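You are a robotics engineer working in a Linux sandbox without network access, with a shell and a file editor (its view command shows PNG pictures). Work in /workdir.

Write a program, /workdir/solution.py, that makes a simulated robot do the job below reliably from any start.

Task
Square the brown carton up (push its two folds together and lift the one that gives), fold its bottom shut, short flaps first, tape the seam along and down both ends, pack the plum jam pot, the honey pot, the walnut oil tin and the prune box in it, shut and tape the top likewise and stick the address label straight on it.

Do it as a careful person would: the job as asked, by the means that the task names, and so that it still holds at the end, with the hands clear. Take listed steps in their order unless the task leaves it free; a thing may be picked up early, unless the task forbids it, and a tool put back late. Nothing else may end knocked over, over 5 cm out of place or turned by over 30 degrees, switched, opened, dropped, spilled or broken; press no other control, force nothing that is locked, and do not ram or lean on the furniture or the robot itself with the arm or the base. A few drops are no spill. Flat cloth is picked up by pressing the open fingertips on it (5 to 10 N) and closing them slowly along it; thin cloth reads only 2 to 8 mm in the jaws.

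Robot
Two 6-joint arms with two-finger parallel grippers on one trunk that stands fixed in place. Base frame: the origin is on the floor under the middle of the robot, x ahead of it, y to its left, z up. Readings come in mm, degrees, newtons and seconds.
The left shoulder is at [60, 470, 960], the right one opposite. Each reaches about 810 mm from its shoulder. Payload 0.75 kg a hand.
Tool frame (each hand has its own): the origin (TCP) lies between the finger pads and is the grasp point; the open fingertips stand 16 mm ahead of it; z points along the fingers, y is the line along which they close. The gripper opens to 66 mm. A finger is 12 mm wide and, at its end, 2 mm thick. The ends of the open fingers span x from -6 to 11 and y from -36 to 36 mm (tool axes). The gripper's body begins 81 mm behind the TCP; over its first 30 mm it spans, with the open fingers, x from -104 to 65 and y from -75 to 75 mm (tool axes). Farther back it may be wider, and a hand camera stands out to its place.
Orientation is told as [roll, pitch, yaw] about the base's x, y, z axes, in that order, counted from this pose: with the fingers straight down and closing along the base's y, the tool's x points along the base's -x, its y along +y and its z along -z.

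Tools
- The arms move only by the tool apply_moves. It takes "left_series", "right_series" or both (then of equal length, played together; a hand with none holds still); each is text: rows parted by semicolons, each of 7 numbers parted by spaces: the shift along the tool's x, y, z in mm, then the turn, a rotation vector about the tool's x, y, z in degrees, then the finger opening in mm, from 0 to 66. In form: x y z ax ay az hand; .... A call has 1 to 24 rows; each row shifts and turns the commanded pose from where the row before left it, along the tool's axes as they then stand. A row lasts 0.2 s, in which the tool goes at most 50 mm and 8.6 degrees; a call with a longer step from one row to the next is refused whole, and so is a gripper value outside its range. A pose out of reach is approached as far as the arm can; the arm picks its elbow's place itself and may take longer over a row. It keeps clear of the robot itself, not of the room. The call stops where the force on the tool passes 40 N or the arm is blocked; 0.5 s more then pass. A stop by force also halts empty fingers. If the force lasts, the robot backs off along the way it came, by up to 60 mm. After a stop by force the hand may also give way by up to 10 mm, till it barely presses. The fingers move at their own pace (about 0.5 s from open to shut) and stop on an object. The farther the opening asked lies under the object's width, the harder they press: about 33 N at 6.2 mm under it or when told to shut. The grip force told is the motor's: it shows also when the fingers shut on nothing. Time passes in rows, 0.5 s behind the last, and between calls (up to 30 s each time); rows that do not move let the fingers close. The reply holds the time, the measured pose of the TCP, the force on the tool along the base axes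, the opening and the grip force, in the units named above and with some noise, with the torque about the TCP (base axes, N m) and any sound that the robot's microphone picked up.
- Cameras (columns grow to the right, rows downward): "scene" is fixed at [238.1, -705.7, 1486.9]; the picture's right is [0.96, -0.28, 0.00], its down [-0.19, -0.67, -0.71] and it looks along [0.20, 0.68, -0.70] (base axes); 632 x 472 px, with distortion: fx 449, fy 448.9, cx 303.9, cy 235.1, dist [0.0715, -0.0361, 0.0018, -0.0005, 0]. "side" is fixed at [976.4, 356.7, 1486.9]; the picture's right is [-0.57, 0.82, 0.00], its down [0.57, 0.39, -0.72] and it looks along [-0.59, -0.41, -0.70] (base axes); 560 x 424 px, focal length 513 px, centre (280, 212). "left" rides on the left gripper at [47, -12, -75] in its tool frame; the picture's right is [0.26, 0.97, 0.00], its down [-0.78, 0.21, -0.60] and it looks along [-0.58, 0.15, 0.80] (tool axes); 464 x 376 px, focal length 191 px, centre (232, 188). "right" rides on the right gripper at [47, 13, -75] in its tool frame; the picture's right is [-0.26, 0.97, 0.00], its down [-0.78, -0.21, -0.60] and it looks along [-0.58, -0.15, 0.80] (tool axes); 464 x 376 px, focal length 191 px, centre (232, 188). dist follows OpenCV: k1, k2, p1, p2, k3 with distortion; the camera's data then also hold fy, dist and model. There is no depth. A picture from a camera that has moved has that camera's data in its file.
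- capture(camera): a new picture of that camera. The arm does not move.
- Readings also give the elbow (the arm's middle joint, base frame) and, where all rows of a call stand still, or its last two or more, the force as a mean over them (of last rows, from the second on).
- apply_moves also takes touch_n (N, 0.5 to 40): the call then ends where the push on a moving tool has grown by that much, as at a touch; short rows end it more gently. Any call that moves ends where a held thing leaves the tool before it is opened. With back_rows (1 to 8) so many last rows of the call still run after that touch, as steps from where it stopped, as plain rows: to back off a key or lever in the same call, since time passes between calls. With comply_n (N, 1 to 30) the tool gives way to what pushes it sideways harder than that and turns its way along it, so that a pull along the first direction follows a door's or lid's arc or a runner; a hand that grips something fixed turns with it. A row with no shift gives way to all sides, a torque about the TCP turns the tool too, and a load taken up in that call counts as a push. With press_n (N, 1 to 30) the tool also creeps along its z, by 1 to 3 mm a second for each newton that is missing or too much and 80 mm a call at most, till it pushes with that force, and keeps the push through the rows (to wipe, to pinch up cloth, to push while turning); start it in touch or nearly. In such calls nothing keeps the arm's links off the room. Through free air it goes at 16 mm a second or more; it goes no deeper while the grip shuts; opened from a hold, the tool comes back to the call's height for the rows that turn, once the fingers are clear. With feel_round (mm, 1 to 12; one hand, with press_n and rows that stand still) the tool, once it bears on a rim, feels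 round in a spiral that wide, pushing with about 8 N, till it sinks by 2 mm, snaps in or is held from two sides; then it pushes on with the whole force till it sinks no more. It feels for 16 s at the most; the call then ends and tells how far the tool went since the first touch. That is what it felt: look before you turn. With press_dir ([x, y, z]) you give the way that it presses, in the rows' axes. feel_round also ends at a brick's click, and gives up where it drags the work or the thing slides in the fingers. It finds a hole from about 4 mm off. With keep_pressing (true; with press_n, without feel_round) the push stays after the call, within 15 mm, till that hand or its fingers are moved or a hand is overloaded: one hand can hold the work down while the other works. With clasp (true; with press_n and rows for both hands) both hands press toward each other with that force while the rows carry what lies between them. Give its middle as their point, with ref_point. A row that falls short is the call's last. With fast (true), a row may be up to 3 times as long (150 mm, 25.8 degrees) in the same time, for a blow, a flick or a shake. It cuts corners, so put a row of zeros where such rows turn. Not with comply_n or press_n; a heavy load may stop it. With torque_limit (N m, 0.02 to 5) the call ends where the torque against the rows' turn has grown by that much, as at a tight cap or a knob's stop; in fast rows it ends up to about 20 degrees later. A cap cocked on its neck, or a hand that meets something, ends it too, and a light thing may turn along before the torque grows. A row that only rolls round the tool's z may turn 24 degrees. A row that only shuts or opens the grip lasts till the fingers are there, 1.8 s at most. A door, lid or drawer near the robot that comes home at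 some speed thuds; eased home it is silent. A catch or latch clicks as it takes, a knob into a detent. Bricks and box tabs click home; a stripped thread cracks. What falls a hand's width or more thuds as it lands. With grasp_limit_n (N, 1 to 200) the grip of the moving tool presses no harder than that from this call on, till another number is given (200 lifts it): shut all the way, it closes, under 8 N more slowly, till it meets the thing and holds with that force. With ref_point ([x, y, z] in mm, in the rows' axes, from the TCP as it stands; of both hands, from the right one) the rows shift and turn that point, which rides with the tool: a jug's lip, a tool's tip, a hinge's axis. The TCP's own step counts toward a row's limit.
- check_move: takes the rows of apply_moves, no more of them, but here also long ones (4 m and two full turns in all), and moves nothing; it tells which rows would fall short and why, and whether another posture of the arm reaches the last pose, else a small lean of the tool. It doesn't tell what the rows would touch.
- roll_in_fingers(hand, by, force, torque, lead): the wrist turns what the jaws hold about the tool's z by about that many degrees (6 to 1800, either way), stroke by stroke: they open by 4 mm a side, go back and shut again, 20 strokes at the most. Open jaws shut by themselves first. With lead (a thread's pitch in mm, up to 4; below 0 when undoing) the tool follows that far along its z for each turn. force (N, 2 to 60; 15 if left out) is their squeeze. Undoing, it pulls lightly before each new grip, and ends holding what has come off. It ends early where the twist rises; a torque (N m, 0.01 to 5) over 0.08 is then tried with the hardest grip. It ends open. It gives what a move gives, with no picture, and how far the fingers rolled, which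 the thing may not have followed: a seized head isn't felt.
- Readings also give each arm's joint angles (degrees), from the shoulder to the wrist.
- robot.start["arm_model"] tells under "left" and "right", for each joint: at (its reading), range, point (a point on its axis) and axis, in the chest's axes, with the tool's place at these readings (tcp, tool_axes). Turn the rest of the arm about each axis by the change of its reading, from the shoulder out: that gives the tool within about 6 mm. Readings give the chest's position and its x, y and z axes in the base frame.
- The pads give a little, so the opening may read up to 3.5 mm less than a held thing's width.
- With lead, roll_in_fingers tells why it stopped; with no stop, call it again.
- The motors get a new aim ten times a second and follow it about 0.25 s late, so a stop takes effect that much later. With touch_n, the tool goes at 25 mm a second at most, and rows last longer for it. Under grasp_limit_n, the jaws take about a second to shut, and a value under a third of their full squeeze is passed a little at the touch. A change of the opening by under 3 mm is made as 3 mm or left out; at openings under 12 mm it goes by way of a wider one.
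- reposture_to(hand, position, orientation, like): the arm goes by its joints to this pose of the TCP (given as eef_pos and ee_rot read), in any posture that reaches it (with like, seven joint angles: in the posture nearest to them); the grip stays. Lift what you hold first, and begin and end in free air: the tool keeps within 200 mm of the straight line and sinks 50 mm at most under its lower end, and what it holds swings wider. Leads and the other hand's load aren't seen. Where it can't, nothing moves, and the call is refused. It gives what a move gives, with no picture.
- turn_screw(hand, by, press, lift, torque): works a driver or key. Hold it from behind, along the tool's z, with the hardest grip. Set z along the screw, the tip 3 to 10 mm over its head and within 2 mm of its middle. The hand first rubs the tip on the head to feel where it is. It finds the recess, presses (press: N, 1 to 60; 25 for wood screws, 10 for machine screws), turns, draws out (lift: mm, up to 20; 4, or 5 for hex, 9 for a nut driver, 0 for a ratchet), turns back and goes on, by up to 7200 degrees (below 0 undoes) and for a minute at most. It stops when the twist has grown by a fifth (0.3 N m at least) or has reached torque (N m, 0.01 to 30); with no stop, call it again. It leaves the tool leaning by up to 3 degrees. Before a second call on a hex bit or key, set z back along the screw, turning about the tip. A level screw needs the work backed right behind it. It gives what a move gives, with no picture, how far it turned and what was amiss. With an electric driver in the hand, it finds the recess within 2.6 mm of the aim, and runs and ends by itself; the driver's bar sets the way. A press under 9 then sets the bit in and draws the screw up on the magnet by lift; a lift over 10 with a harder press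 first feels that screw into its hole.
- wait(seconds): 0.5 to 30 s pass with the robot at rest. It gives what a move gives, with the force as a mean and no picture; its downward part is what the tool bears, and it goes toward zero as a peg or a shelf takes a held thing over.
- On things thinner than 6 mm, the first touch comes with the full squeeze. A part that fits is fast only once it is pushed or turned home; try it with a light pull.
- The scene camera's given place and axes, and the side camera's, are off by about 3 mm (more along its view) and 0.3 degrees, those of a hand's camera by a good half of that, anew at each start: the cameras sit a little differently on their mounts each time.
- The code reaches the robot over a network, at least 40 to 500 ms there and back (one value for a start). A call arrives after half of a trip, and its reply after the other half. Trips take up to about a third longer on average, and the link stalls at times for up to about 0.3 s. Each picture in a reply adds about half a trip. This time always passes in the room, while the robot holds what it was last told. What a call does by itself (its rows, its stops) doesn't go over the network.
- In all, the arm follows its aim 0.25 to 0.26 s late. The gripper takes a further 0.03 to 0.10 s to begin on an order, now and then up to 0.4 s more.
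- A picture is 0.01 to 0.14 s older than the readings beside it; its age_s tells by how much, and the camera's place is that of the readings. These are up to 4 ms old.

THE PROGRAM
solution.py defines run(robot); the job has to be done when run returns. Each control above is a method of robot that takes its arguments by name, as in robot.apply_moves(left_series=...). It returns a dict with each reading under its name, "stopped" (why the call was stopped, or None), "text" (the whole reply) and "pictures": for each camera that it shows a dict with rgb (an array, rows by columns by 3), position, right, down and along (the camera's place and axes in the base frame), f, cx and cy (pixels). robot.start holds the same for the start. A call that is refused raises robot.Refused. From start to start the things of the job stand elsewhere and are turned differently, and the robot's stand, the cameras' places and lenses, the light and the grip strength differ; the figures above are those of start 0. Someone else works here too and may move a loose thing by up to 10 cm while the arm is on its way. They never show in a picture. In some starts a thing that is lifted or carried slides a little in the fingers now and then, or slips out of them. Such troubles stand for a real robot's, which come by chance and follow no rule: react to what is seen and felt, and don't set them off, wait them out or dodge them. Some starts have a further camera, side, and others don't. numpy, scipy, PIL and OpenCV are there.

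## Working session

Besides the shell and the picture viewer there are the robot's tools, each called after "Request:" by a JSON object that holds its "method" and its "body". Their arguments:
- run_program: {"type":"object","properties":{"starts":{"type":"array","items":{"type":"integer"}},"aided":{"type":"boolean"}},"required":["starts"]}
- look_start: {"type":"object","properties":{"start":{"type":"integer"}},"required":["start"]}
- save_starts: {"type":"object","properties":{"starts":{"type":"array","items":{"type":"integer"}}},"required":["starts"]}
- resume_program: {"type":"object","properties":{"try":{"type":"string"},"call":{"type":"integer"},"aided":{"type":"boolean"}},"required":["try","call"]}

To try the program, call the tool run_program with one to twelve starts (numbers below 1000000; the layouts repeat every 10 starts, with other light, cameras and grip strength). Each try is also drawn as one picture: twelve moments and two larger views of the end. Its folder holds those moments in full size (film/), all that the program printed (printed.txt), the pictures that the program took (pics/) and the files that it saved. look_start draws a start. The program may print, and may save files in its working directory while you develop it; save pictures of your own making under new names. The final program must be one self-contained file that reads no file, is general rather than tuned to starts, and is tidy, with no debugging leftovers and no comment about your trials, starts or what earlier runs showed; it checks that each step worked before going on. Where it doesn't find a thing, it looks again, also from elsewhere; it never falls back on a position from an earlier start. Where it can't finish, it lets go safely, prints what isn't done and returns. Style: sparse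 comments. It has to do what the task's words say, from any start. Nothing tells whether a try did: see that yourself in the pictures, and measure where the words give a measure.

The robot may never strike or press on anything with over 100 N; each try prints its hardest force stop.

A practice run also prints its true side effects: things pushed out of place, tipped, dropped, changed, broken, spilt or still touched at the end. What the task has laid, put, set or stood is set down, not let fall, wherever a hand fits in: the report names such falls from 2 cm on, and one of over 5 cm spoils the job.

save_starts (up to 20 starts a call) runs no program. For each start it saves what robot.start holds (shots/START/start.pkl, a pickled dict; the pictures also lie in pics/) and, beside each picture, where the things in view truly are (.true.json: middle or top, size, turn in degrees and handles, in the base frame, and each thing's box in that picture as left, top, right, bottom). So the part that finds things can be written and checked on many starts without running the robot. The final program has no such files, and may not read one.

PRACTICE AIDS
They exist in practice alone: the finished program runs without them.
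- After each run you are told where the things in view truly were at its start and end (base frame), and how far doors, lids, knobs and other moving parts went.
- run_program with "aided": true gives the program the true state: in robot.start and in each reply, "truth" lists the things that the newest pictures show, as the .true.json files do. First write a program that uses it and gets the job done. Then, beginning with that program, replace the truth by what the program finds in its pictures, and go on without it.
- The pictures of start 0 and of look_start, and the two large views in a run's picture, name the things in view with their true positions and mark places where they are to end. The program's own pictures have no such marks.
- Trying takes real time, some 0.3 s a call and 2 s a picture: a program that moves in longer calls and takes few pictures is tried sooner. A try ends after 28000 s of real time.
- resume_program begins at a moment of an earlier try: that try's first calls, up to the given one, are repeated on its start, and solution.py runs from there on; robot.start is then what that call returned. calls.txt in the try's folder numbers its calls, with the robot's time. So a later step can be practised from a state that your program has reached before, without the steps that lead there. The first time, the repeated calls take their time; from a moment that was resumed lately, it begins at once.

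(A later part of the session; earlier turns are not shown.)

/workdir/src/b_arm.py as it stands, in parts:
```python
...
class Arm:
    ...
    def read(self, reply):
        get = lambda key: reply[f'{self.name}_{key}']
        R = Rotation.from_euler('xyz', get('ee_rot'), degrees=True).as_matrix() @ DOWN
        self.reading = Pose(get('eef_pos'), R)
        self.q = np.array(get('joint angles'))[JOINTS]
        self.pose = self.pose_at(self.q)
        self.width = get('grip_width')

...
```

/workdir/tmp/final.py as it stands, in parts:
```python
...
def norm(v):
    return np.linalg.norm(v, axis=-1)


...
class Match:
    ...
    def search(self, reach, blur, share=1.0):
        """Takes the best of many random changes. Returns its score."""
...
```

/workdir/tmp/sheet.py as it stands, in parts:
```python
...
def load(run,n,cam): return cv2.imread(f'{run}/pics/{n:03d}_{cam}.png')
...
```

```bash
cd /workdir; cat dev/job.py; cat dev/x94.py | head -40; cat tmp/stub.py; cat src/m_job.py
```

```text
# Watch: the real Job, logging (against the truth if aided) into dev.txt. DryJob: no pictures, for dev/dry.py
import traceback,contextlib
def fc(c): return (c.pose.p,c.pose.R,c.shear,dict(c.folds),c.taped)
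def uc(t): return Carton(Pose(t[0],t[1]),*t[2:])
def where(k=2):
    f=sys._getframe(k); o=[]
    while f and len(o)<2:
        if '/src/' in f.f_code.co_filename and f.f_code.co_name not in('look','expect','spot','come_to','look_again','<lambda>','<listcomp>'): o.append(f'{f.f_code.co_name}:{f.f_lineno}')
        f=f.f_back
    return o[0] if o else '?'
TRUE_NAME={'label':'address label','tape gun':'red tape gun'}
def true_place(T,name,guess):
    if name=='tape gun': return true_gun(T,guess)
    t=T[TRUE_NAME.get(name,name)]; return Pose(vec(*t['centre'])-((THINGS[name].bulk[0][1][2])*Z if name in GOODS else 0),rot_z(guess.yaw+wrap(t['yaw']+90-guess.yaw,180)))
def cerr(c,t):
    d=t.pose.inv@c.pose.p; tilt=norm(to_rotvec(c.pose.R@t.pose.R.T)[:2]); yaw=to_rotvec(c.pose.R@t.pose.R.T)[2]
    f={f"{s[0]}{'t' if e>0 else 'b'}":round(v-t.folds[s,e]) for (s,e),v in c.folds.items() if abs(v-t.folds[s,e])>4}
    worst=max(norm(c.points()-t.points()))
    return worst,f"err{(c.pose.p-t.pose.p).round(1).tolist()} yaw{yaw:.1f} tilt{tilt:.0f} sh{c.shear-t.shear:.1f} {f or ''} worst{worst:.0f}"
def read_truth(run):
    o={}; f=open(f'/workdir/runs/{run}/truth.pkl','rb')
    while True:
        try: n,t=pickle.load(f); o[n]=t
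        except EOFError: return o
class Watch(DevMixin,Job):
    hybrid=False; blind=False; gauge=Pose(); _recent=(); _seen={}; _match=None; known={}; _fits=0; _qs=()
    def call(s,control,**k):
        r=super().call(control,**k)
        if r.get('truth'): pickle.dump((s.n,s.truth),open('truth.pkl','ab'))
        if control=='capture' and r.get('truth'):
            s._seen={**s._seen,**s.truth}
            for n,t in s.truth.items():
                o=s.known.get(n)
                if o and n in [*GOODS,'red tape gun','address label'] and norm(vec(*t['centre'])-o['centre'])>6 and s.left.grip>0 and s.right.grip>0: print('   MOVED',s.n,n,o['centre'],t['centre'],t['tilt'])
            s.known={**s.known,**s.truth}
        return r
    def view(s,camera,**k):
        v=super().view(camera,**k); s.keep(v); s._recent=[*s._recent[-30:],s.n]; return v
    def true(s,guess):
        if not any(n[:2] in('c','c ') for n in s._seen): return None
        t=true_carton(s._seen,guess.but(s.gauge.inv@guess.pose)); return t.but(s.gauge@t.pose)
    def accept(s,m,*a): s._match=m; s._qs=[*s._qs,m.quality]; return super().accept(m,*a)
    def watched(s,tag,g,f):
        before=s.carton; s._seen={}; n0=s.n; s._qs=[]; t0=time.process_time(); err=None
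        try: ok=f()
        except Failure as e: err=e; ok=False
        t=s.true(g); m=s._match; w,e=cerr(s.carton,t) if t else (0,'')
        print(f"{tag}{s.n} {where(3)} {'' if ok is not False else 'UNSEEN '}q{'/'.join(f'{q:.2f}' for q in s._qs)} n{m.support:.0f} {e} {'BAD' if w>9 else ''}\n      {desc(t or s.carton)}")
        pickle.dump(dict(views=[n for n in s._recent if n>n0][-4:],before=fc(before),guess=fc(g),fit=fc(s.carton),true=t and fc(t),where=where(3)),open(f'look{s.n:04d}.pkl','wb'))
        if err: raise err
        return ok
    def look(s,guess=None): return s.watched('L',guess or s.carton,lambda:Job.look(s,guess))
    def look_again(s,*g): return s.watched('AGAIN',g[0],lambda:Job.look_again(s,*g))
    def review(s,*flaps):
        b=s.carton; super().review(*flaps)
        for f in flaps:
            if b.folds[f]!=s.carton.folds[f]: print(f'REVISED{s.n} {where()} {f} {b.folds[f]:.0f}->{s.carton.folds[f]:.0f}')
    def perr(s,name):
        if TRUE_NAME.get(name,name) not in s.known: return ''
        P=s.places[name]; t=s.gauge@true_place(s.known,name,s.gauge.inv@P); return f"err{(P.p-t.p).round(1).tolist()} yaw{0 if 'pot' in name else wrap(P.yaw-t.yaw):.1f}"
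    def spot(s,name,views,*a,**k):
        p=super().spot(name,views,*a,**k); print(f'S{s.n} {where()} {name}',(f'{p.p} {p.yaw:.0f} '+s.perr(name)) if p else 'UNSEEN'); return p
    def find_good(s,name):
        p=super().find_good(name); t=s.known.get(name); print(f'FOUND{s.n} {name} lie{GOODS[name].index(s.kinds[name])} {p.p} {p.yaw:.0f}',t and (s.gauge@vec(*t['centre']),t['yaw'],t['tilt'])); return p
    def lift(s,name,pick):
        print(f'   lift{s.n} {name} room{s.room(s.left,pick,120):.0f} at{pick.p} yaw{pick.yaw:.0f}'); return super().lift(name,pick)
    def align(s,camera):
        super().align(camera); print('align',camera,camera in s.fixed and (s.fixed[camera].inv@vec(470,0,740)-vec(470,0,740)))
    def calibrate(s):
        print('cameras',list(s.fixed),'blind',s.blind)
        if s.blind: s.fixed.pop('side',None)
        return super().calibrate()
    def survey(s):
        t0=time.process_time(); super().survey()
        pickle.dump([(a.offsets,a.base.p,a.base.R,a.mount.p,a.mount.R) for a in s.arms],open('arms.pkl','wb'))
        if s.known:
            ns=[n for n in s.places if n!='tape gun']; A=np.array([true_place(s.known,n,s.places[n]).p for n in ns]); B=np.array([s.places[n].p for n in ns])
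            mk=lambda x:Pose(vec(*x[:2],0)).turned(x[2]*Z,vec(470,0,0)); x=least_squares(lambda x:(mk(x)@A-B)[:,:2].ravel(),np.zeros(3),loss='soft_l1').x; s.gauge=mk(x); print('gauge',x,f'cpu{time.process_time()-t0:.0f}')
            s._seen=s.known; t=s.true(s.carton); print('   carton',cerr(s.carton,t)[1],desc(t))
        for n in s.places: print('  ',n,s.places[n].p,round(s.places[n].yaw),s.perr(n))
    def check_hold(s):
        L=s.left; s._seen={}
        try: return super().check_hold()
        finally:
            o=f"H{s.n} {where()} {s.hold.p} g{to_rotvec(s.hold.R@rot_z(180))[1]:.1f} w{L.width} roller{s.top.inv@(L.pose@s.hold.inv.p)}"
            if 'red tape gun' in s._seen:
                g=s.gauge@true_gun(s._seen,s.gauge.inv@L.pose@s.hold.inv); h=g.inv@L.pose; o+=f" TRUE {h.p} {to_rotvec(h.R@rot_z(180))} roller{s.top.inv@g.p}"
            print(o)
    def set_grip(s,arm,width,**k):
        r=super().set_grip(arm,width,**k)
        if width==0: print(f'   grip{s.n} {where()} {arm.name[0]} w{arm.width}')
        return r
    def is_taped(s):
        r=super().is_taped(); faces=[Pose((a,0,2)) for a in (-80,0,80)]+[Pose((113.5*g,0,-18),rot_y(90*g)) for g in (1,-1)]
        print(f'TAPED{s.n}',r,[[round(float(x),2) for x in tape_shown(s.pictures,s.top@f)] for f in faces]); return r
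    def bear(s,*a,**k):
        r=super().bear(*a,**k); print(f'   bear{s.n} {where()} {norm(s.left.pose@TIP-s.right.pose@TIP):.0f}' + ('' if r else ' LOST')); return r
    def bring_label(s):
        r=super().bring_label(); print(f'LABEL{s.n}',r and (r.p,round(r.yaw,1))); return r
def _logged(name,sub=False):
    def f(s,*a,**k):
        if sub: s.mark('- '+name)
        r=getattr(Job,name)(s,*a,**k)
        if r is not None and not r: print(f'FALSE{s.n} {name} {[x for x in a if isinstance(x,(str,int))]}')
        return r
    setattr(Watch,name,f)
for _n in 'catch_flap raise_flap spread fold_short_flaps fold_first_flap fold_second_flap hold_seam lower_in'.split(): _logged(_n)
for _n in 'open_sleeve stand_up make_square slide fold_long_flaps take_gun run_tape return_gun roll_over pack press_seam'.split(): _logged(_n,True)
class DryJob(DevMixin,Job):
    def survey(s):
        T={}; layout=int(sys.argv[1])%10; s.fixed={}; s.places={}; s.kinds=dict(THINGS); s.contents=[]; s.carton=flat_carton(450,20)
        for f in _g.glob(f'/workdir/shots/{layout}/pics/*.true.json')+_g.glob(f'/workdir/shots/1{layout}/pics/*.true.json'):
            for t in json.load(open(f))['things']: T[t['name']]=t
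        set_cal(s.arms,pickle.load(open('/workdir/dev/cal3.pkl','rb')))
        for a,q in zip(s.arms,SURVEY[[0,2]]): s.swing(a,q); a.camera=cam_aim(a,0*Z,Z,Y).inv
        c=T['brown carton']; s.assume(lying(*c['centre'][:2],c['yaw']+90))
        x,y,w={0:(724,195,5),5:(710,190,5),6:(703,182,0),7:(708,193,0),8:(708,175,-3),9:(690,187,4)}.get(layout,(692,186,0))
        s.note('tape gun',Pose.placing(vec(103,60.5,0),vec(x-5,y-12,769),rot_z(w)@np.column_stack([Y,X,-Z])))
        for n in [*GOODS,'label']: s.note(n,true_place(T,n,Pose()))
    def view(s,*a,**k): return type("V",(),dict(arm=None))()
    def mark(s,tag=''): pass
def dry_stubs(G):
    class M:
        def __init__(s,views,shape,spread,*a,**k): s.values=s.doubt=np.zeros(len(spread)); s.quality=1; s.score=9; s.support=99
        def fit(s,starts=None): return s
    G['Match']=M; G['tape_shown']=lambda *a:[1]; G['Thing'].tint=lambda *a:1; G['identify']=lambda lies,*a:G['DROP'](lies)
def main(robot,first=0,last=99,resume=None,hybrid=False,steps=None,cls=None):
    dry=type(robot).__name__=='Fake'; cls=(cls if cls and issubclass(cls,DryJob) else DryJob) if dry else cls or Watch; t0=time.time(); out='all done'
    if dry: dry_stubs(globals())
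    with contextlib.redirect_stdout(sys.stdout if dry else open('dev.txt','w',buffering=1)):
        b=cls.resume(robot,*resume) if resume and not dry else cls(robot)
        for k,(name,step) in enumerate(steps(b) if steps and not dry else b.steps()):
            if not (first<=k<=last or dry): continue
            try: step()
            except Exception as e:
                if dry: raise
                out=f'FAILED {name} at {b.n}: {e!r}'; print(out,''.join(traceback.format_tb(e.__traceback__)[-6:]))
                try: b.views(*b.arms)
                except Exception: pass
                break
            b.mark(f'{k} {name} real{time.time()-t0:.0f} cpu{time.process_time():.0f}')
        b.clear_hands()
    print(out); return b
exec(open('/workdir/dev/load.py').read())
class Clumsy(Watch):
    plan=[]
    def expect(s,fold,*a,**k):
        key=(sys._getframe(1).f_code.co_name,fold,s.end); r=super().expect(fold,*a,**k)
        if key in s.plan: s.plan.remove(key); print('INJECT',s.n,key); return False
        return r
    def come_to_ends(s):
        key=(sys._getframe(1).f_code.co_name,s.end); super().come_to_ends()
        if key in s.plan: s.plan.remove(key); print('INJECT',s.n,key); s.pictures=[]
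def run(robot):
    n=int(os.getcwd().split('start')[-1]) if 'start' in os.getcwd() else -1
    Clumsy.blind=n in (308,303,318,312,319,326,327,329)
    Clumsy.plan={318:[('hold_seam',90,BOTTOM)],311:[('hold_seam',90,TOP),('is_taped',BOTTOM)],312:[('fold_first_flap',48,BOTTOM),('fold_second_flap',90,TOP)],314:[('fold_first_flap',48,TOP),('is_taped',TOP)],
        315:[('fold_second_flap',90,BOTTOM),('fold_first_flap',90,TOP)],319:[('is_taped',BOTTOM),('is_taped',TOP)],320:[('fold_first_flap',90,BOTTOM)],327:[('hold_seam',90,TOP)]}.get(n,[])
    main(robot,cls=Clumsy)
exec(open('/workdir/dev/load.py').read())
def run(robot): main(robot)
class Job(Squaring, Shutting, Taping, Turning, Packing, Labelling, Sight):
    def steps(self):
        return [('find the things', self.survey), ('square the carton up', self.square_up),
                ('shut the bottom', self.shut), ('tape the bottom', self.tape), ('turn the carton over', self.turn_over),
                ('pack the goods', self.pack_all), ('shut the top', self.shut), ('tape the top', self.tape),
                ('stick the label on', self.label)]

    def set_down(self, arm):
        """Lowers what the hand carries till it bears on something."""
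        while len(arm.load) and (arm.pose @ arm.load)[:, 2].min() > TABLE + 3 and arm.pose.p[2] < arm.aim.p[2] + 8:
            require(self.move(arm, arm.aim - 8 * Z), 'the hand is blocked')

    def clear_hands(self):
        """Lets go of what the fingers still hold or press and takes the hands away."""
        for arm in self.arms:
            with contextlib.suppress(Failure):
                self.set_down(arm)
            with contextlib.suppress(Failure):
                self.move(arm, (arm.aim, max(arm.grip, min(OPEN, arm.width + 14)), 0 * Z), rest=3)
                arm.unload()
                self.back_off(arm)


def run(robot):
    job = Job(robot)
    steps = job.steps()
    for number, (_, step) in enumerate(steps):
        try:
            step()
        except Exception as failure:
            job.clear_hands()
            print(f'Stopped because {failure}. Not done:', '; '.join(name for name, _ in steps[number:]))
            return
    job.clear_hands()
    print('The carton is packed, taped and labelled.')
```

```bash
cd /workdir; cat > tmp/s3.py <<'E'
import sys,glob,os,json,numpy as np,cv2
run=sys.argv[1]; rows=[]
def crop(n,cam,p,half,out=250):
    d=json.load(open(f'{run}/pics/{n:03d}_{cam}.json')); im=cv2.imread(f'{run}/pics/{n:03d}_{cam}.png')
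    R=np.array([d['right'],d['down'],d['along']]); l=R@(np.array(p)-d['position']); c=l[:2]/l[2]*d['f']+(d['cx'],d['cy']); r=half/l[2]*d['f']
    M=np.array([[out/2/r,0,out/2-c[0]*out/2/r],[0,out/2/r,out/2-c[1]*out/2/r]]); im=cv2.warpAffine(im,M,(out,out),flags=cv2.INTER_CUBIC)
    g=np.percentile(im,97); im=np.clip(im*(230/max(g,40)),0,255).astype(np.uint8); cv2.putText(im,f'{n}',(2,11),0,0.4,(255,255,0)); return im
a,b=int(sys.argv[2]),int(sys.argv[3])
for cam in ('scene','side'):
    ns=sorted(int(os.path.basename(f).split('_')[0]) for f in glob.glob(f'{run}/pics/*_{cam}.png')); ns=[n for n in ns if a<=n<=b][:12]
    ims=[crop(n,cam,(393,30,870),190) for n in ns]; ims+=[np.zeros_like(ims[0])]*(12-len(ims))
    rows+=[np.hstack(ims[:6]),np.hstack(ims[6:])]
cv2.imwrite('tmp/a.png',np.vstack(rows))
E
python tmp/s3.py runs/095_start408 790 930
```

```text
(no output)
```

View /workdir/tmp/a.png

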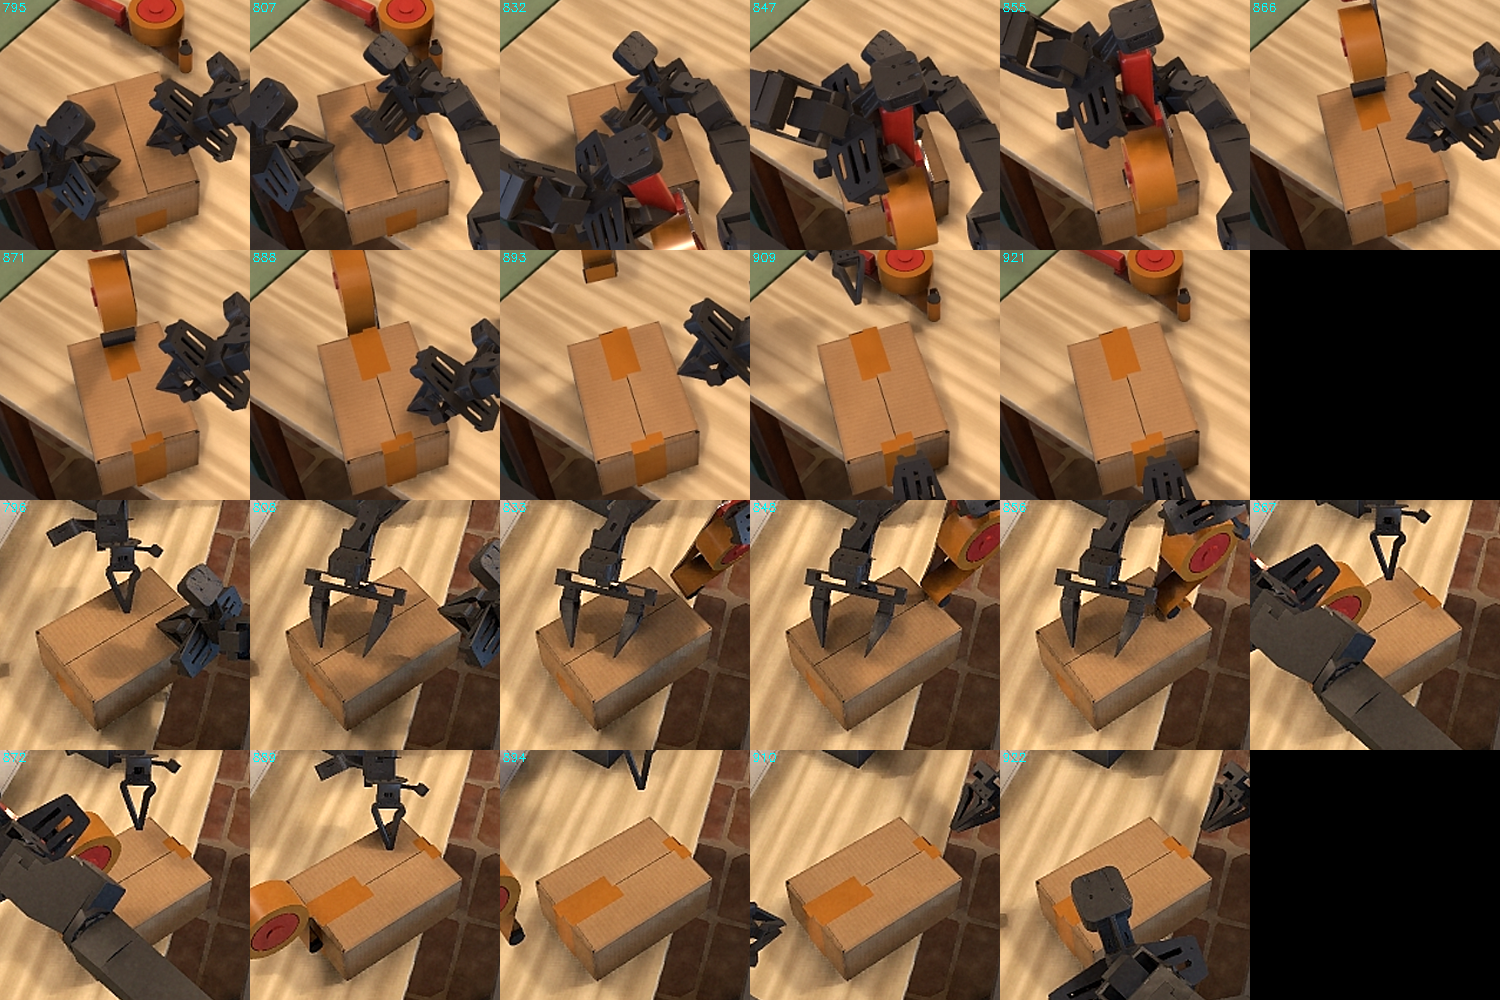

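```bash
cd /workdir; cat > tmp/cmp.py <<'E'
import json,glob,os,numpy as np
np.set_printoptions(precision=2,suppress=True)
for run in sorted(glob.glob('runs/095_start*')):
    L=[(int(os.path.basename(f).split('_')[0]),json.load(open(f))) for f in glob.glob(run+'/pics/*_left.json')]; L.sort(key=lambda x:x[0])
    ref=json.load(open('runs/095_start408/pics/854_left.json'))
    out=[]
    for n,d in L:
        if np.linalg.norm((np.array(d['position'])-ref['position'])[:2])<45 and np.array(d['along'])@ref['along']>0.97 and np.array(d['right'])@ref['right']>0.95:
            out.append(f"{n}:{np.round(d['position']).astype(int).tolist()} el{np.degrees(np.arcsin(d['along'][2])):.0f}")
    print(run[-3:],' '.join(out))
E
python tmp/cmp.py; grep -n "def lead" -A42 src/*.py | cut -d- -f3- | head -90
```

```text
400 
401 798:[254, -12, 1073] el-14
402 407:[225, 16, 1133] el-7
403 816:[250, 5, 1060] el-6
404 405:[228, 16, 1131] el-8 812:[235, 7, 1054] el-7
405 
406 
407 407:[238, 16, 1141] el-8
408 404:[239, 14, 1150] el-17 854:[260, -12, 1076] el-19 972:[262, -13, 1075] el-19 1095:[263, -13, 1078] el-20
409 
412 406:[226, 9, 1135] el-10 832:[242, 1, 1055] el-6
418 820:[246, 4, 1053] el-6
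src/b_arm.py:299:    def lead(self, routes, limit=14.0, speed=8.0, free=None, **options):
        """Follows waypoints one call each, aiming ahead by as much as the hands have lagged.

        The first hand's lag along `free` is left alone."""
        routes = {arm: route if isinstance(route, list) else [route] for arm, route in routes.items()}
        for waypoints in zip(*routes.values()):
            goals = {arm: each if isinstance(each, tuple) else (each,) for arm, each in zip(routes, waypoints)}
            lags = {arm: arm.lag for arm in routes}
            if not self.follow({arm: (goal + arm.lag, *rest) for arm, (goal, *rest) in goals.items()}, speed=speed, **options):
                return False
            for arm, (goal, *_) in goals.items():
                error = goal.p - arm.pose.p
                if free is not None and arm is next(iter(goals)):
                    error -= free * (error @ free)
                lag = lags[arm] + 0.7 * error
                arm.lag = lag * min(1, limit / max(norm(lag), 1e-6))
        return True

    def settle(self, goals, tolerance=1.5, tries=4, **options):
        """Goes to the goals and takes up what the soft joints leave."""
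        for _ in range(tries):
            if not self.lead(goals, rest=1, **options):
                return False
            if all(norm(goal.p - arm.pose.p) < tolerance for arm, goal in goals.items()):
                break
        return True

    def back_off(self, arm):
        """Takes a hand up and off what it touches, by the first way that the arm can follow."""
        for back, up in ((50, 70), (20, 70), (60, 30), (0, 50), (50, 0)):
            route = [arm.aim + min(up, 25) * Z, arm.aim.ahead(-back) + up * Z]
            if arm.track(dense([arm.aim, *route]), arm.aim_q):
                return self.move(arm, [(route[0], arm.grip, 0 * Z), route[1]], speed=15)
        return self.press({arm: 0 * Z})

    def swing(self, arm, goal):
        """Moves by the joints. Rows cannot take the wrist through its straight posture."""
        start = arm.aim_q
        if start[4] * goal[4] < 0:
            before, after = (start + (goal - start) * np.clip((bend * np.sign(goal[4]) - start[4]) / (goal[4] - start[4]), 0, 1)
                             for bend in (-12, 12))
            if not (self.swing(arm, before) and self.reposture(arm, after)):
                return False
```

```bash
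cd /workdir; cat > tmp/s4.py <<'E'
import sys,glob,os,json,numpy as np,cv2
def crop(run,n,cam,p,half,out=370):
    d=json.load(open(f'{run}/pics/{n:03d}_{cam}.json')); im=cv2.imread(f'{run}/pics/{n:03d}_{cam}.png')
    R=np.array([d['right'],d['down'],d['along']]); l=R@(np.array(p)-d['position']); c=l[:2]/l[2]*d['f']+(d['cx'],d['cy']); r=half/l[2]*d['f']
    M=np.array([[out/2/r,0,out/2-c[0]*out/2/r],[0,out/2/r,out/2-c[1]*out/2/r]]); im=cv2.warpAffine(im,M,(out,out),flags=cv2.INTER_CUBIC)
    g=np.percentile(im,97); im=np.clip(im*(230/max(g,40)),0,255).astype(np.uint8); cv2.putText(im,f'{run[-3:]} {n}',(2,11),0,0.4,(255,255,0)); return im
ref=json.load(open('runs/095_start408/pics/854_left.json')); A=[];B=[]
for run in ('runs/095_start408',):
    L=[(int(os.path.basename(f).split('_')[0]),json.load(open(f))) for f in glob.glob(run+'/pics/*_left.json')]; L.sort(key=lambda x:x[0])
    for n,d in L:
        if np.linalg.norm((np.array(d['position'])-ref['position'])[:2])<45 and np.array(d['along'])@ref['along']>0.97 and np.array(d['right'])@ref['right']>0.95 and os.path.exists(f'{run}/pics/{n+2:03d}_side.png'):
            A.append(crop(run,n+2,'side',(345,-30,d['position'][2]-ref['position'][2]+880),110)); B.append(cv2.resize(cv2.imread(f'{run}/pics/{n:03d}_left.png'),(370,300)))
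cv2.imwrite('tmp/a.png',np.vstack([np.hstack(A[i:i+4]+[0*A[0]]*(4-len(A[i:i+4]))) for i in (0,4)]+[np.hstack(B[i:i+4]+[0*B[0]]*(4-len(B[i:i+4]))) for i in (0,4) if B[i:i+4]]))
E
python tmp/s4.py
```

```text
(no output)
```

View /workdir/tmp/a.png

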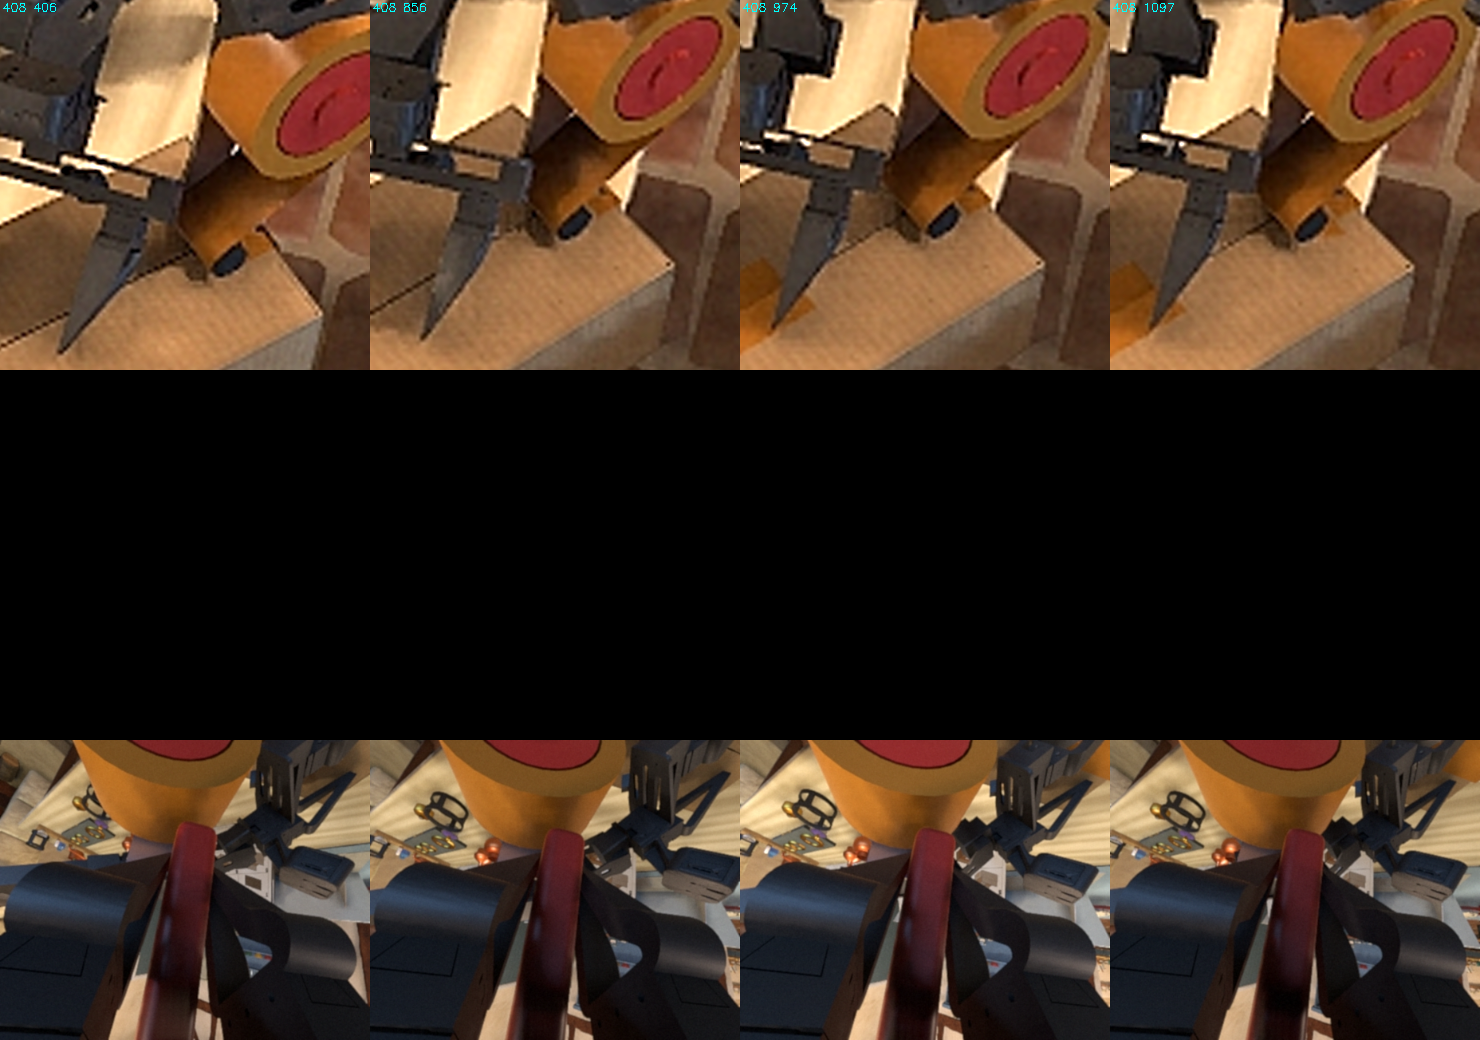

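```bash
cd /workdir; grep -h -E "^H[0-9]+ tape_(near|far)_end" runs/09[34]_start*/dev.txt | python -c "
import sys,re,collections,numpy as np
D=collections.defaultdict(list)
for l in sys.stdin:
    m=re.search(r'H(\d+) (\S+) .* w([\d.]+) roller\[(.*?)\] TRUE .* roller\[(.*?)\]',l)
    if m:
        e=np.array(m[4].split(),float); t=np.array(m[5].split(),float)
        D[int(round(e[0]/40))*40, e[2]<-20].append((e[2],t[2],float(m[3])))
for k,v in sorted(D.items()):
    v=np.array(v); print(k,len(v),'est',np.percentile(v[:,0],[0,10,50,90,100]).round(1),'true',np.percentile(v[:,1],[0,10,50,90,100]).round(1),'w',np.percentile(v[:,2],[0,10,50,90,100]).round(1))
"; grep -n -E "def (compliance|give|yield|sag|follow|command|rows)" -A28 src/b_arm.py | cut -d- -f2- | head -120; grep -n "STIFF" src/*.py; grep -h "^TAPED" runs/09[34]_start*/dev.txt | grep -c True; grep "^TAPED" runs/09[34]_start*/dev.txt | grep False | cut -c1-200
```

```text
(-160, np.True_) 47 est [-52.6 -43.7 -40.1 -36.4 -28.4] true [-51.6 -45.4 -39.9 -36.2 -29.5] w [21.6 21.6 21.8 21.8 21.9]
(-120, np.False_) 47 est [ 5.6  8.1 10.4 13.3 16.4] true [ 4.8  6.7  9.1 11.7 15.3] w [21.6 22.  22.1 22.5 22.6]
(-80, np.False_) 47 est [11.5 13.7 14.8 16.  17.3] true [13.8 13.9 14.4 14.7 14.8] w [21.6 21.6 21.8 21.8 21.9]
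(80, np.False_) 47 est [11.3 12.2 13.8 14.9 16.9] true [14.1 14.3 14.6 14.9 14.9] w [21.6 21.7 21.8 22.  22.1]
(120, np.True_) 47 est [-34.7 -34.  -31.4 -29.4 -27.9] true [-59.  -55.2 -50.  -47.1 -45.3] w [22.5 22.9 23.4 24.  24.4]
164:    def sag(self, q):
        """How far weight and friction leave the joints from their aim."""
        elbow, wrist, tool = self.links(q)
        outward = heading(self.sign * q[0])
        load = (0.55 * (elbow - self.shoulder) + 0.35 * (wrist - elbow) + 0.3 * (tool.p - wrist)) @ outward / 300
        friction = vec(0, 0.2 + 0.85 * abs(load), 0.42, 0.2, 0.2, 0.15)
        return vec(0, 1.7 * load - 0.45, 0.25, 0, 0, 0) - friction * self.slip

    def stairs(self, path):
        """The path with shoulder and elbow moving in turn where their friction would add up."""
        steps, last = [], self.aim_q
        for goal, *rest in path:
            change = goal - last
            if change[1] * change[2] < 0 and min(last[2], goal[2]) < 62:
                parts = int(abs(change[2]) / 2) + 1
                ease = np.sign(change) * vec(0, 0.15, 0.15, 0, 0, 0)
                first, second = np.eye(6)[[1, 2] if change[1] < 0 else [2, 1]]
                for q in np.linspace(last, goal, parts + 1)[1:]:
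                    steps += [(q - second * (change / parts + ease), *rest)] * 2 + [(q - first * ease, *rest)] * 2
            else:
                steps.append((goal, *rest))
            last = goal
        return steps

188:    def commands(self, steps):
        """Nominal poses and grips to command for these steps, after the present one."""
        commands, self.lag = [(self.sent, self.grip)], np.zeros(3)
        for q, self.grip, self.push in steps:
            self.slip = np.clip(self.slip + np.clip((q - self.aim_q) / 0.15, -1, 1), -1, 1)
            self.aim_q = q
            commands.append((self.nominal(q + self.strain(q, self.push) - self.sag(q)), self.grip))
        return commands

    def row(self, pose, grip):
        step = self.sent.inv @ pose
        six = np.round(np.r_[step.p, to_rotvec(step.R)], 3)
        self.sent = self.sent @ Pose.small(six)
        return ' '.join(f'{value:.3f}' for value in (*six, grip)), self.sent


class Body:
    """Both arms, with the motions that the job is made of."""

    def __init__(self, robot):
        self.robot = robot
        start = robot.start
        chest = np.round(start['chest position'])
        self.arms = [Arm(name, start['arm_model'][name], chest) for name in ('left', 'right')]
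        self.left, self.right = self.arms
        for arm in self.arms:
            arm.read(start)
            arm.forget_aim()

-
268:    def follow(self, routes, speed=30.0, turn=6.0, rest=0, **options):
        """Straight moves of all arms in step through waypoints: poses, (pose, grip) or (pose, grip, push)."""
        routes = {arm: route if isinstance(route, list) else [route] for arm, route in routes.items()}
        paths = {arm: [(arm.aim_q, arm.grip, arm.push)] for arm in routes}
        for waypoints in zip(*routes.values()):
            legs, steps = {}, 1
            for arm, waypoint in zip(routes, waypoints):
                q, *held = paths[arm][-1]
                goal, *given = waypoint if isinstance(waypoint, tuple) else (waypoint,)
                grip, push = given + held[len(given):]
                legs[arm] = arm.pose_at(q), goal, grip, push
                distance, angle = arm.pose_at(q).gap(goal)
                steps = max(steps, int(np.ceil(max(distance / speed, angle / turn, norm(push - held[1]) / 2.5) - 1e-3)))
            shares = np.arange(1, steps + 1) / steps
            for arm, (start, goal, grip, push) in legs.items():
                q, _, pushed = paths[arm][-1]
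                path = arm.track([start.toward(goal, share) for share in shares], q)
                if path is None:
                    raise Failure(f'the {arm.name} hand cannot reach {np.round(goal.p)}')
                paths[arm] += [(q, grip, pushed + share * (push - pushed)) for q, share in zip(path, shares)]
        return self.play({arm: path[1:] + path[-1:] * rest for arm, path in paths.items()}, **options)

    def move(self, arm, route, **options):
        return self.follow({arm: route}, **options)

    def set_grip(self, arm, width, **options):
        return self.play({arm: [(arm.aim_q, width, arm.push)]}, **options)

    def press(self, pushes, **options):
src/b_arm.py:4:STIFFNESS = vec(1.1, 4.6, 4.3, 0.8, 1.5, 0.15)  # N m per degree
src/b_arm.py:162:        return vec(*[(self.pose_at(q + 0.1 * step) @ self.push_at - point) @ push for step in np.eye(6)]) / 1.745 / STIFFNESS
46
runs/093_start303/dev.txt:TAPED418 False [[0.76], [0.8], [0.81], [], [0.79, 0.8]]
```

```bash
cd /workdir; python - <<'E'
import cv2,numpy as np
r='runs/095_start400/pics/'
import glob,os
fs=sorted(glob.glob(r+'*.png'),key=lambda f:int(os.path.basename(f).split('_')[0]))
print([os.path.basename(f) for f in fs[-32:]])
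ims=[cv2.resize(cv2.imread(f),(400,310)) for f in fs[-4:]]; ims2=[cv2.resize(cv2.imread(f),(400,310)) for f in fs[-20:-16]]
cv2.imwrite('tmp/a.png',np.vstack([np.hstack(ims2),np.hstack(ims)]))
E
grep -h -E " spread:" runs/09[34]_start*/dev.txt | cut -c1-60 | awk '{print $3,$4}' | sort | head -14; grep -h -E "REVISED.* spread" runs/09[0-4]_start*/dev.txt | head; grep -n "def flap_match" -B22 -A14 src/d_things.py; grep -n "def persist" -A8 src/*.py
```

```text
['502_scene.png', '503_side.png', '504_left.png', '505_right.png', '517_scene.png', '518_side.png', '519_left.png', '520_right.png', '526_scene.png', '527_side.png', '528_left.png', '529_right.png', '541_scene.png', '542_side.png', '543_left.png', '544_right.png', '548_scene.png', '549_side.png', '550_left.png', '551_right.png', '563_scene.png', '564_side.png', '565_left.png', '566_right.png', '570_scene.png', '571_side.png', '572_left.png', '573_right.png', '585_scene.png', '586_side.png', '587_left.png', '588_right.png']
q0.45/0.45 n63
q0.46 n111
q0.46 n123
q0.46 n58
q0.46 n66
q0.48 n65
q0.48 n70
q0.48 n71
q0.48 n73
q0.49 n68
q0.49 n71
q0.49 n83
q0.49 n85
q0.49 n93
97-    return rough and best_of([lie.refine(views, rough.pose, lie.turns, 4, cover) for lie in lies], 'score')
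98-
99-
100-def carton_match(views, guess, spread, starts=None):
101-    """Fits the carton's place, turn, shear and folds."""
102-    lowest = lambda carton: min(carton.wall(side).p[2] for side in LONG)
103-
104-    def changed(values):
105-        x, y, yaw, shear = values[:4]
106-        folds = {flap: fold + change for (flap, fold), change in zip(guess.folds.items(), values[4:])}
107-        carton = guess.but(Pose(guess.pose.p, rot_z(yaw) @ guess.pose.R), guess.shear + shear, folds)
108-        return carton.but(carton.pose + vec(x, y, lowest(guess) - lowest(carton)))
109-
110-    def shape(values):
111-        carton = changed(values)
112-        return carton.edges(guess), carton.boxes()
113-
114-    match = Match(views, shape, spread, 'card').fit(starts)
115-    match.carton = changed(match.values)
116-    return match
117-
118-
119:def flap_match(views, carton, flap, folds):
120-    """Fits the fold of one flap, starting from each of these angles."""
121-    def shape(values):
122-        folded = carton.but(folds={flap: values[0]})
123-        return placed(folded.flap(*flap), PANEL_EDGES[flap[0] in LONG][1]), folded.boxes()
124-
125-    return Match(views, shape, [7], 'card').fit([[fold] for fold in folds])
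126-
127-
128-def flat_carton(x, y):
129-    carton = Carton(Pose(R=axes(X, x=Y)), 2)
130-    return carton.but(carton.pose + vec(x, y, TABLE + 2) - carton.wall('front').p)
src/a_geometry.py:25:def persist(attempt, complaint, tries=3):
src/a_geometry.py-26-    require(any(attempt() for _ in range(tries)), complaint)
src/a_geometry.py-27-
src/a_geometry.py-28-
src/a_geometry.py-29-def vec(*values):
src/a_geometry.py-30-    return np.array(values, float)
src/a_geometry.py-31-
src/a_geometry.py-32-
src/a_geometry.py-33-def unit(v):
```

View /workdir/tmp/a.png

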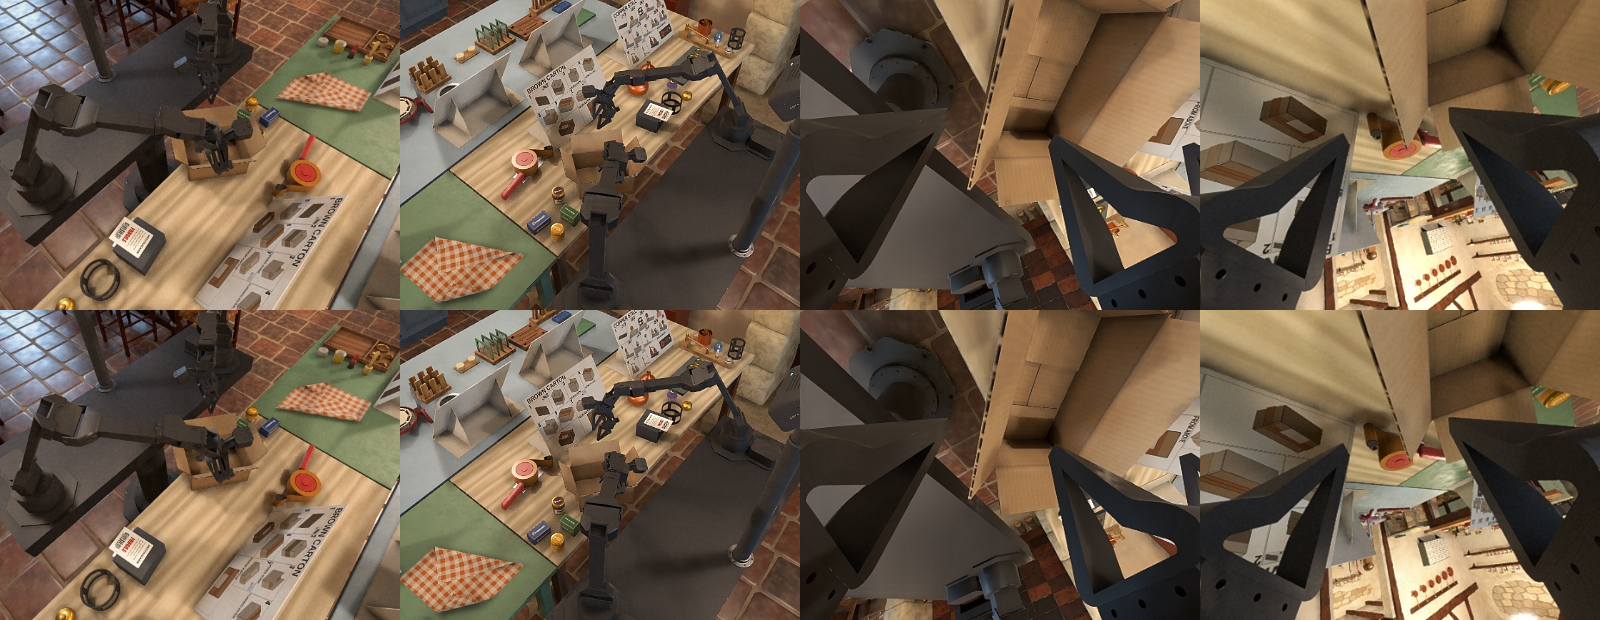

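```bash
cd /workdir; for d in runs/095_start* runs/092_start*; do echo $d $(stat -c %y $d/pics/000_left.json | cut -c12-19) $(stat -c %y $d/pics/005_left.json | cut -c12-19) $(stat -c %y $d/printed.txt | cut -c12-19) $(wc -l < $d/calls.txt); done; stat -c %y old/solution_095.py; sed -n 155,163p src/b_arm.py; python - <<'E'
import sys
exec(open('/workdir/dev/load.py').read())
import glob
run=sorted(glob.glob('runs/094_start*'))[0][5:]
print(run, [l.strip()[:60] for l in open(f'runs/{run}/dev.txt') if 'tape_near_end' in l or 'tape_far_end' in l][-6:])
E
```

```text
runs/095_start400 00:00:00 00:00:00 15:37:07 559
runs/095_start401 00:00:00 00:00:00 15:58:39 881
runs/095_start402 00:00:00 00:00:00 15:51:53 890
runs/095_start403 00:00:00 00:00:00 16:01:44 897
runs/095_start404 00:00:00 00:00:00 15:52:24 901
runs/095_start405 00:00:00 00:00:00 15:53:12 896
runs/095_start406 00:00:00 00:00:00 15:52:45 897
runs/095_start407 00:00:00 00:00:00 15:53:59 905
runs/095_start408 00:00:00 00:00:00 16:05:37 1134
runs/095_start409 00:00:00 00:00:00 15:59:45 893
runs/095_start412 00:00:00 00:00:00 15:56:11 916
runs/095_start418 00:00:00 00:00:00 15:58:45 901
runs/092_start200 00:00:00 00:00:00 12:26:00 901
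runs/092_start201 00:00:00 00:00:00 12:26:23 900
runs/092_start202 00:00:00 00:00:00 12:27:03 888
runs/092_start203 00:00:00 00:00:00 12:23:35 889
runs/092_start204 00:00:00 00:00:00 12:23:13 895
runs/092_start205 00:00:00 00:00:00 12:30:16 901
runs/092_start206 00:00:00 00:00:00 12:24:05 900
runs/092_start207 00:00:00 00:00:00 12:28:24 945
runs/092_start208 00:00:00 00:00:00 12:24:28 898
runs/092_start209 00:00:00 00:00:00 12:22:29 892
runs/092_start210 00:00:00 00:00:00 12:21:33 899
runs/092_start213 00:00:00 00:00:00 12:21:54 894
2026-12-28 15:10:59.260366732 +0000
        return self.pose_at(self.aim_q)

    def strain(self, q, push):
        """How far the soft joints must be aimed beyond q for the hand to push with this force."""
        if not push.any():
            return 0
        point = self.pose_at(q) @ self.push_at
        return vec(*[(self.pose_at(q + 0.1 * step) @ self.push_at - point) @ push for step in np.eye(6)]) / 1.745 / STIFFNESS

094_start303 ['H735 tape_near_end:103 [182.6  32.5   3.7] g-40.6 w21.6 roll', 'H748 tape_near_end:108 [185.   33.3   4. ] g-40.4 w22.5 roll', 'H755 tape_near_end:111 [185.5  33.4   6.2] g-40.5 w21.8 roll', 'L767 tape_far_end:117 q0.69 n42 err[-0.4, -0.1, 0.2] yaw-0.1', 'H769 tape_far_end:118 [185.9  32.6   2.8] g-38.9 w21.8 rolle', 'H785 tape_far_end:124 [187.1  31.    1.7] g-41.4 w23.1 rolle']
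```

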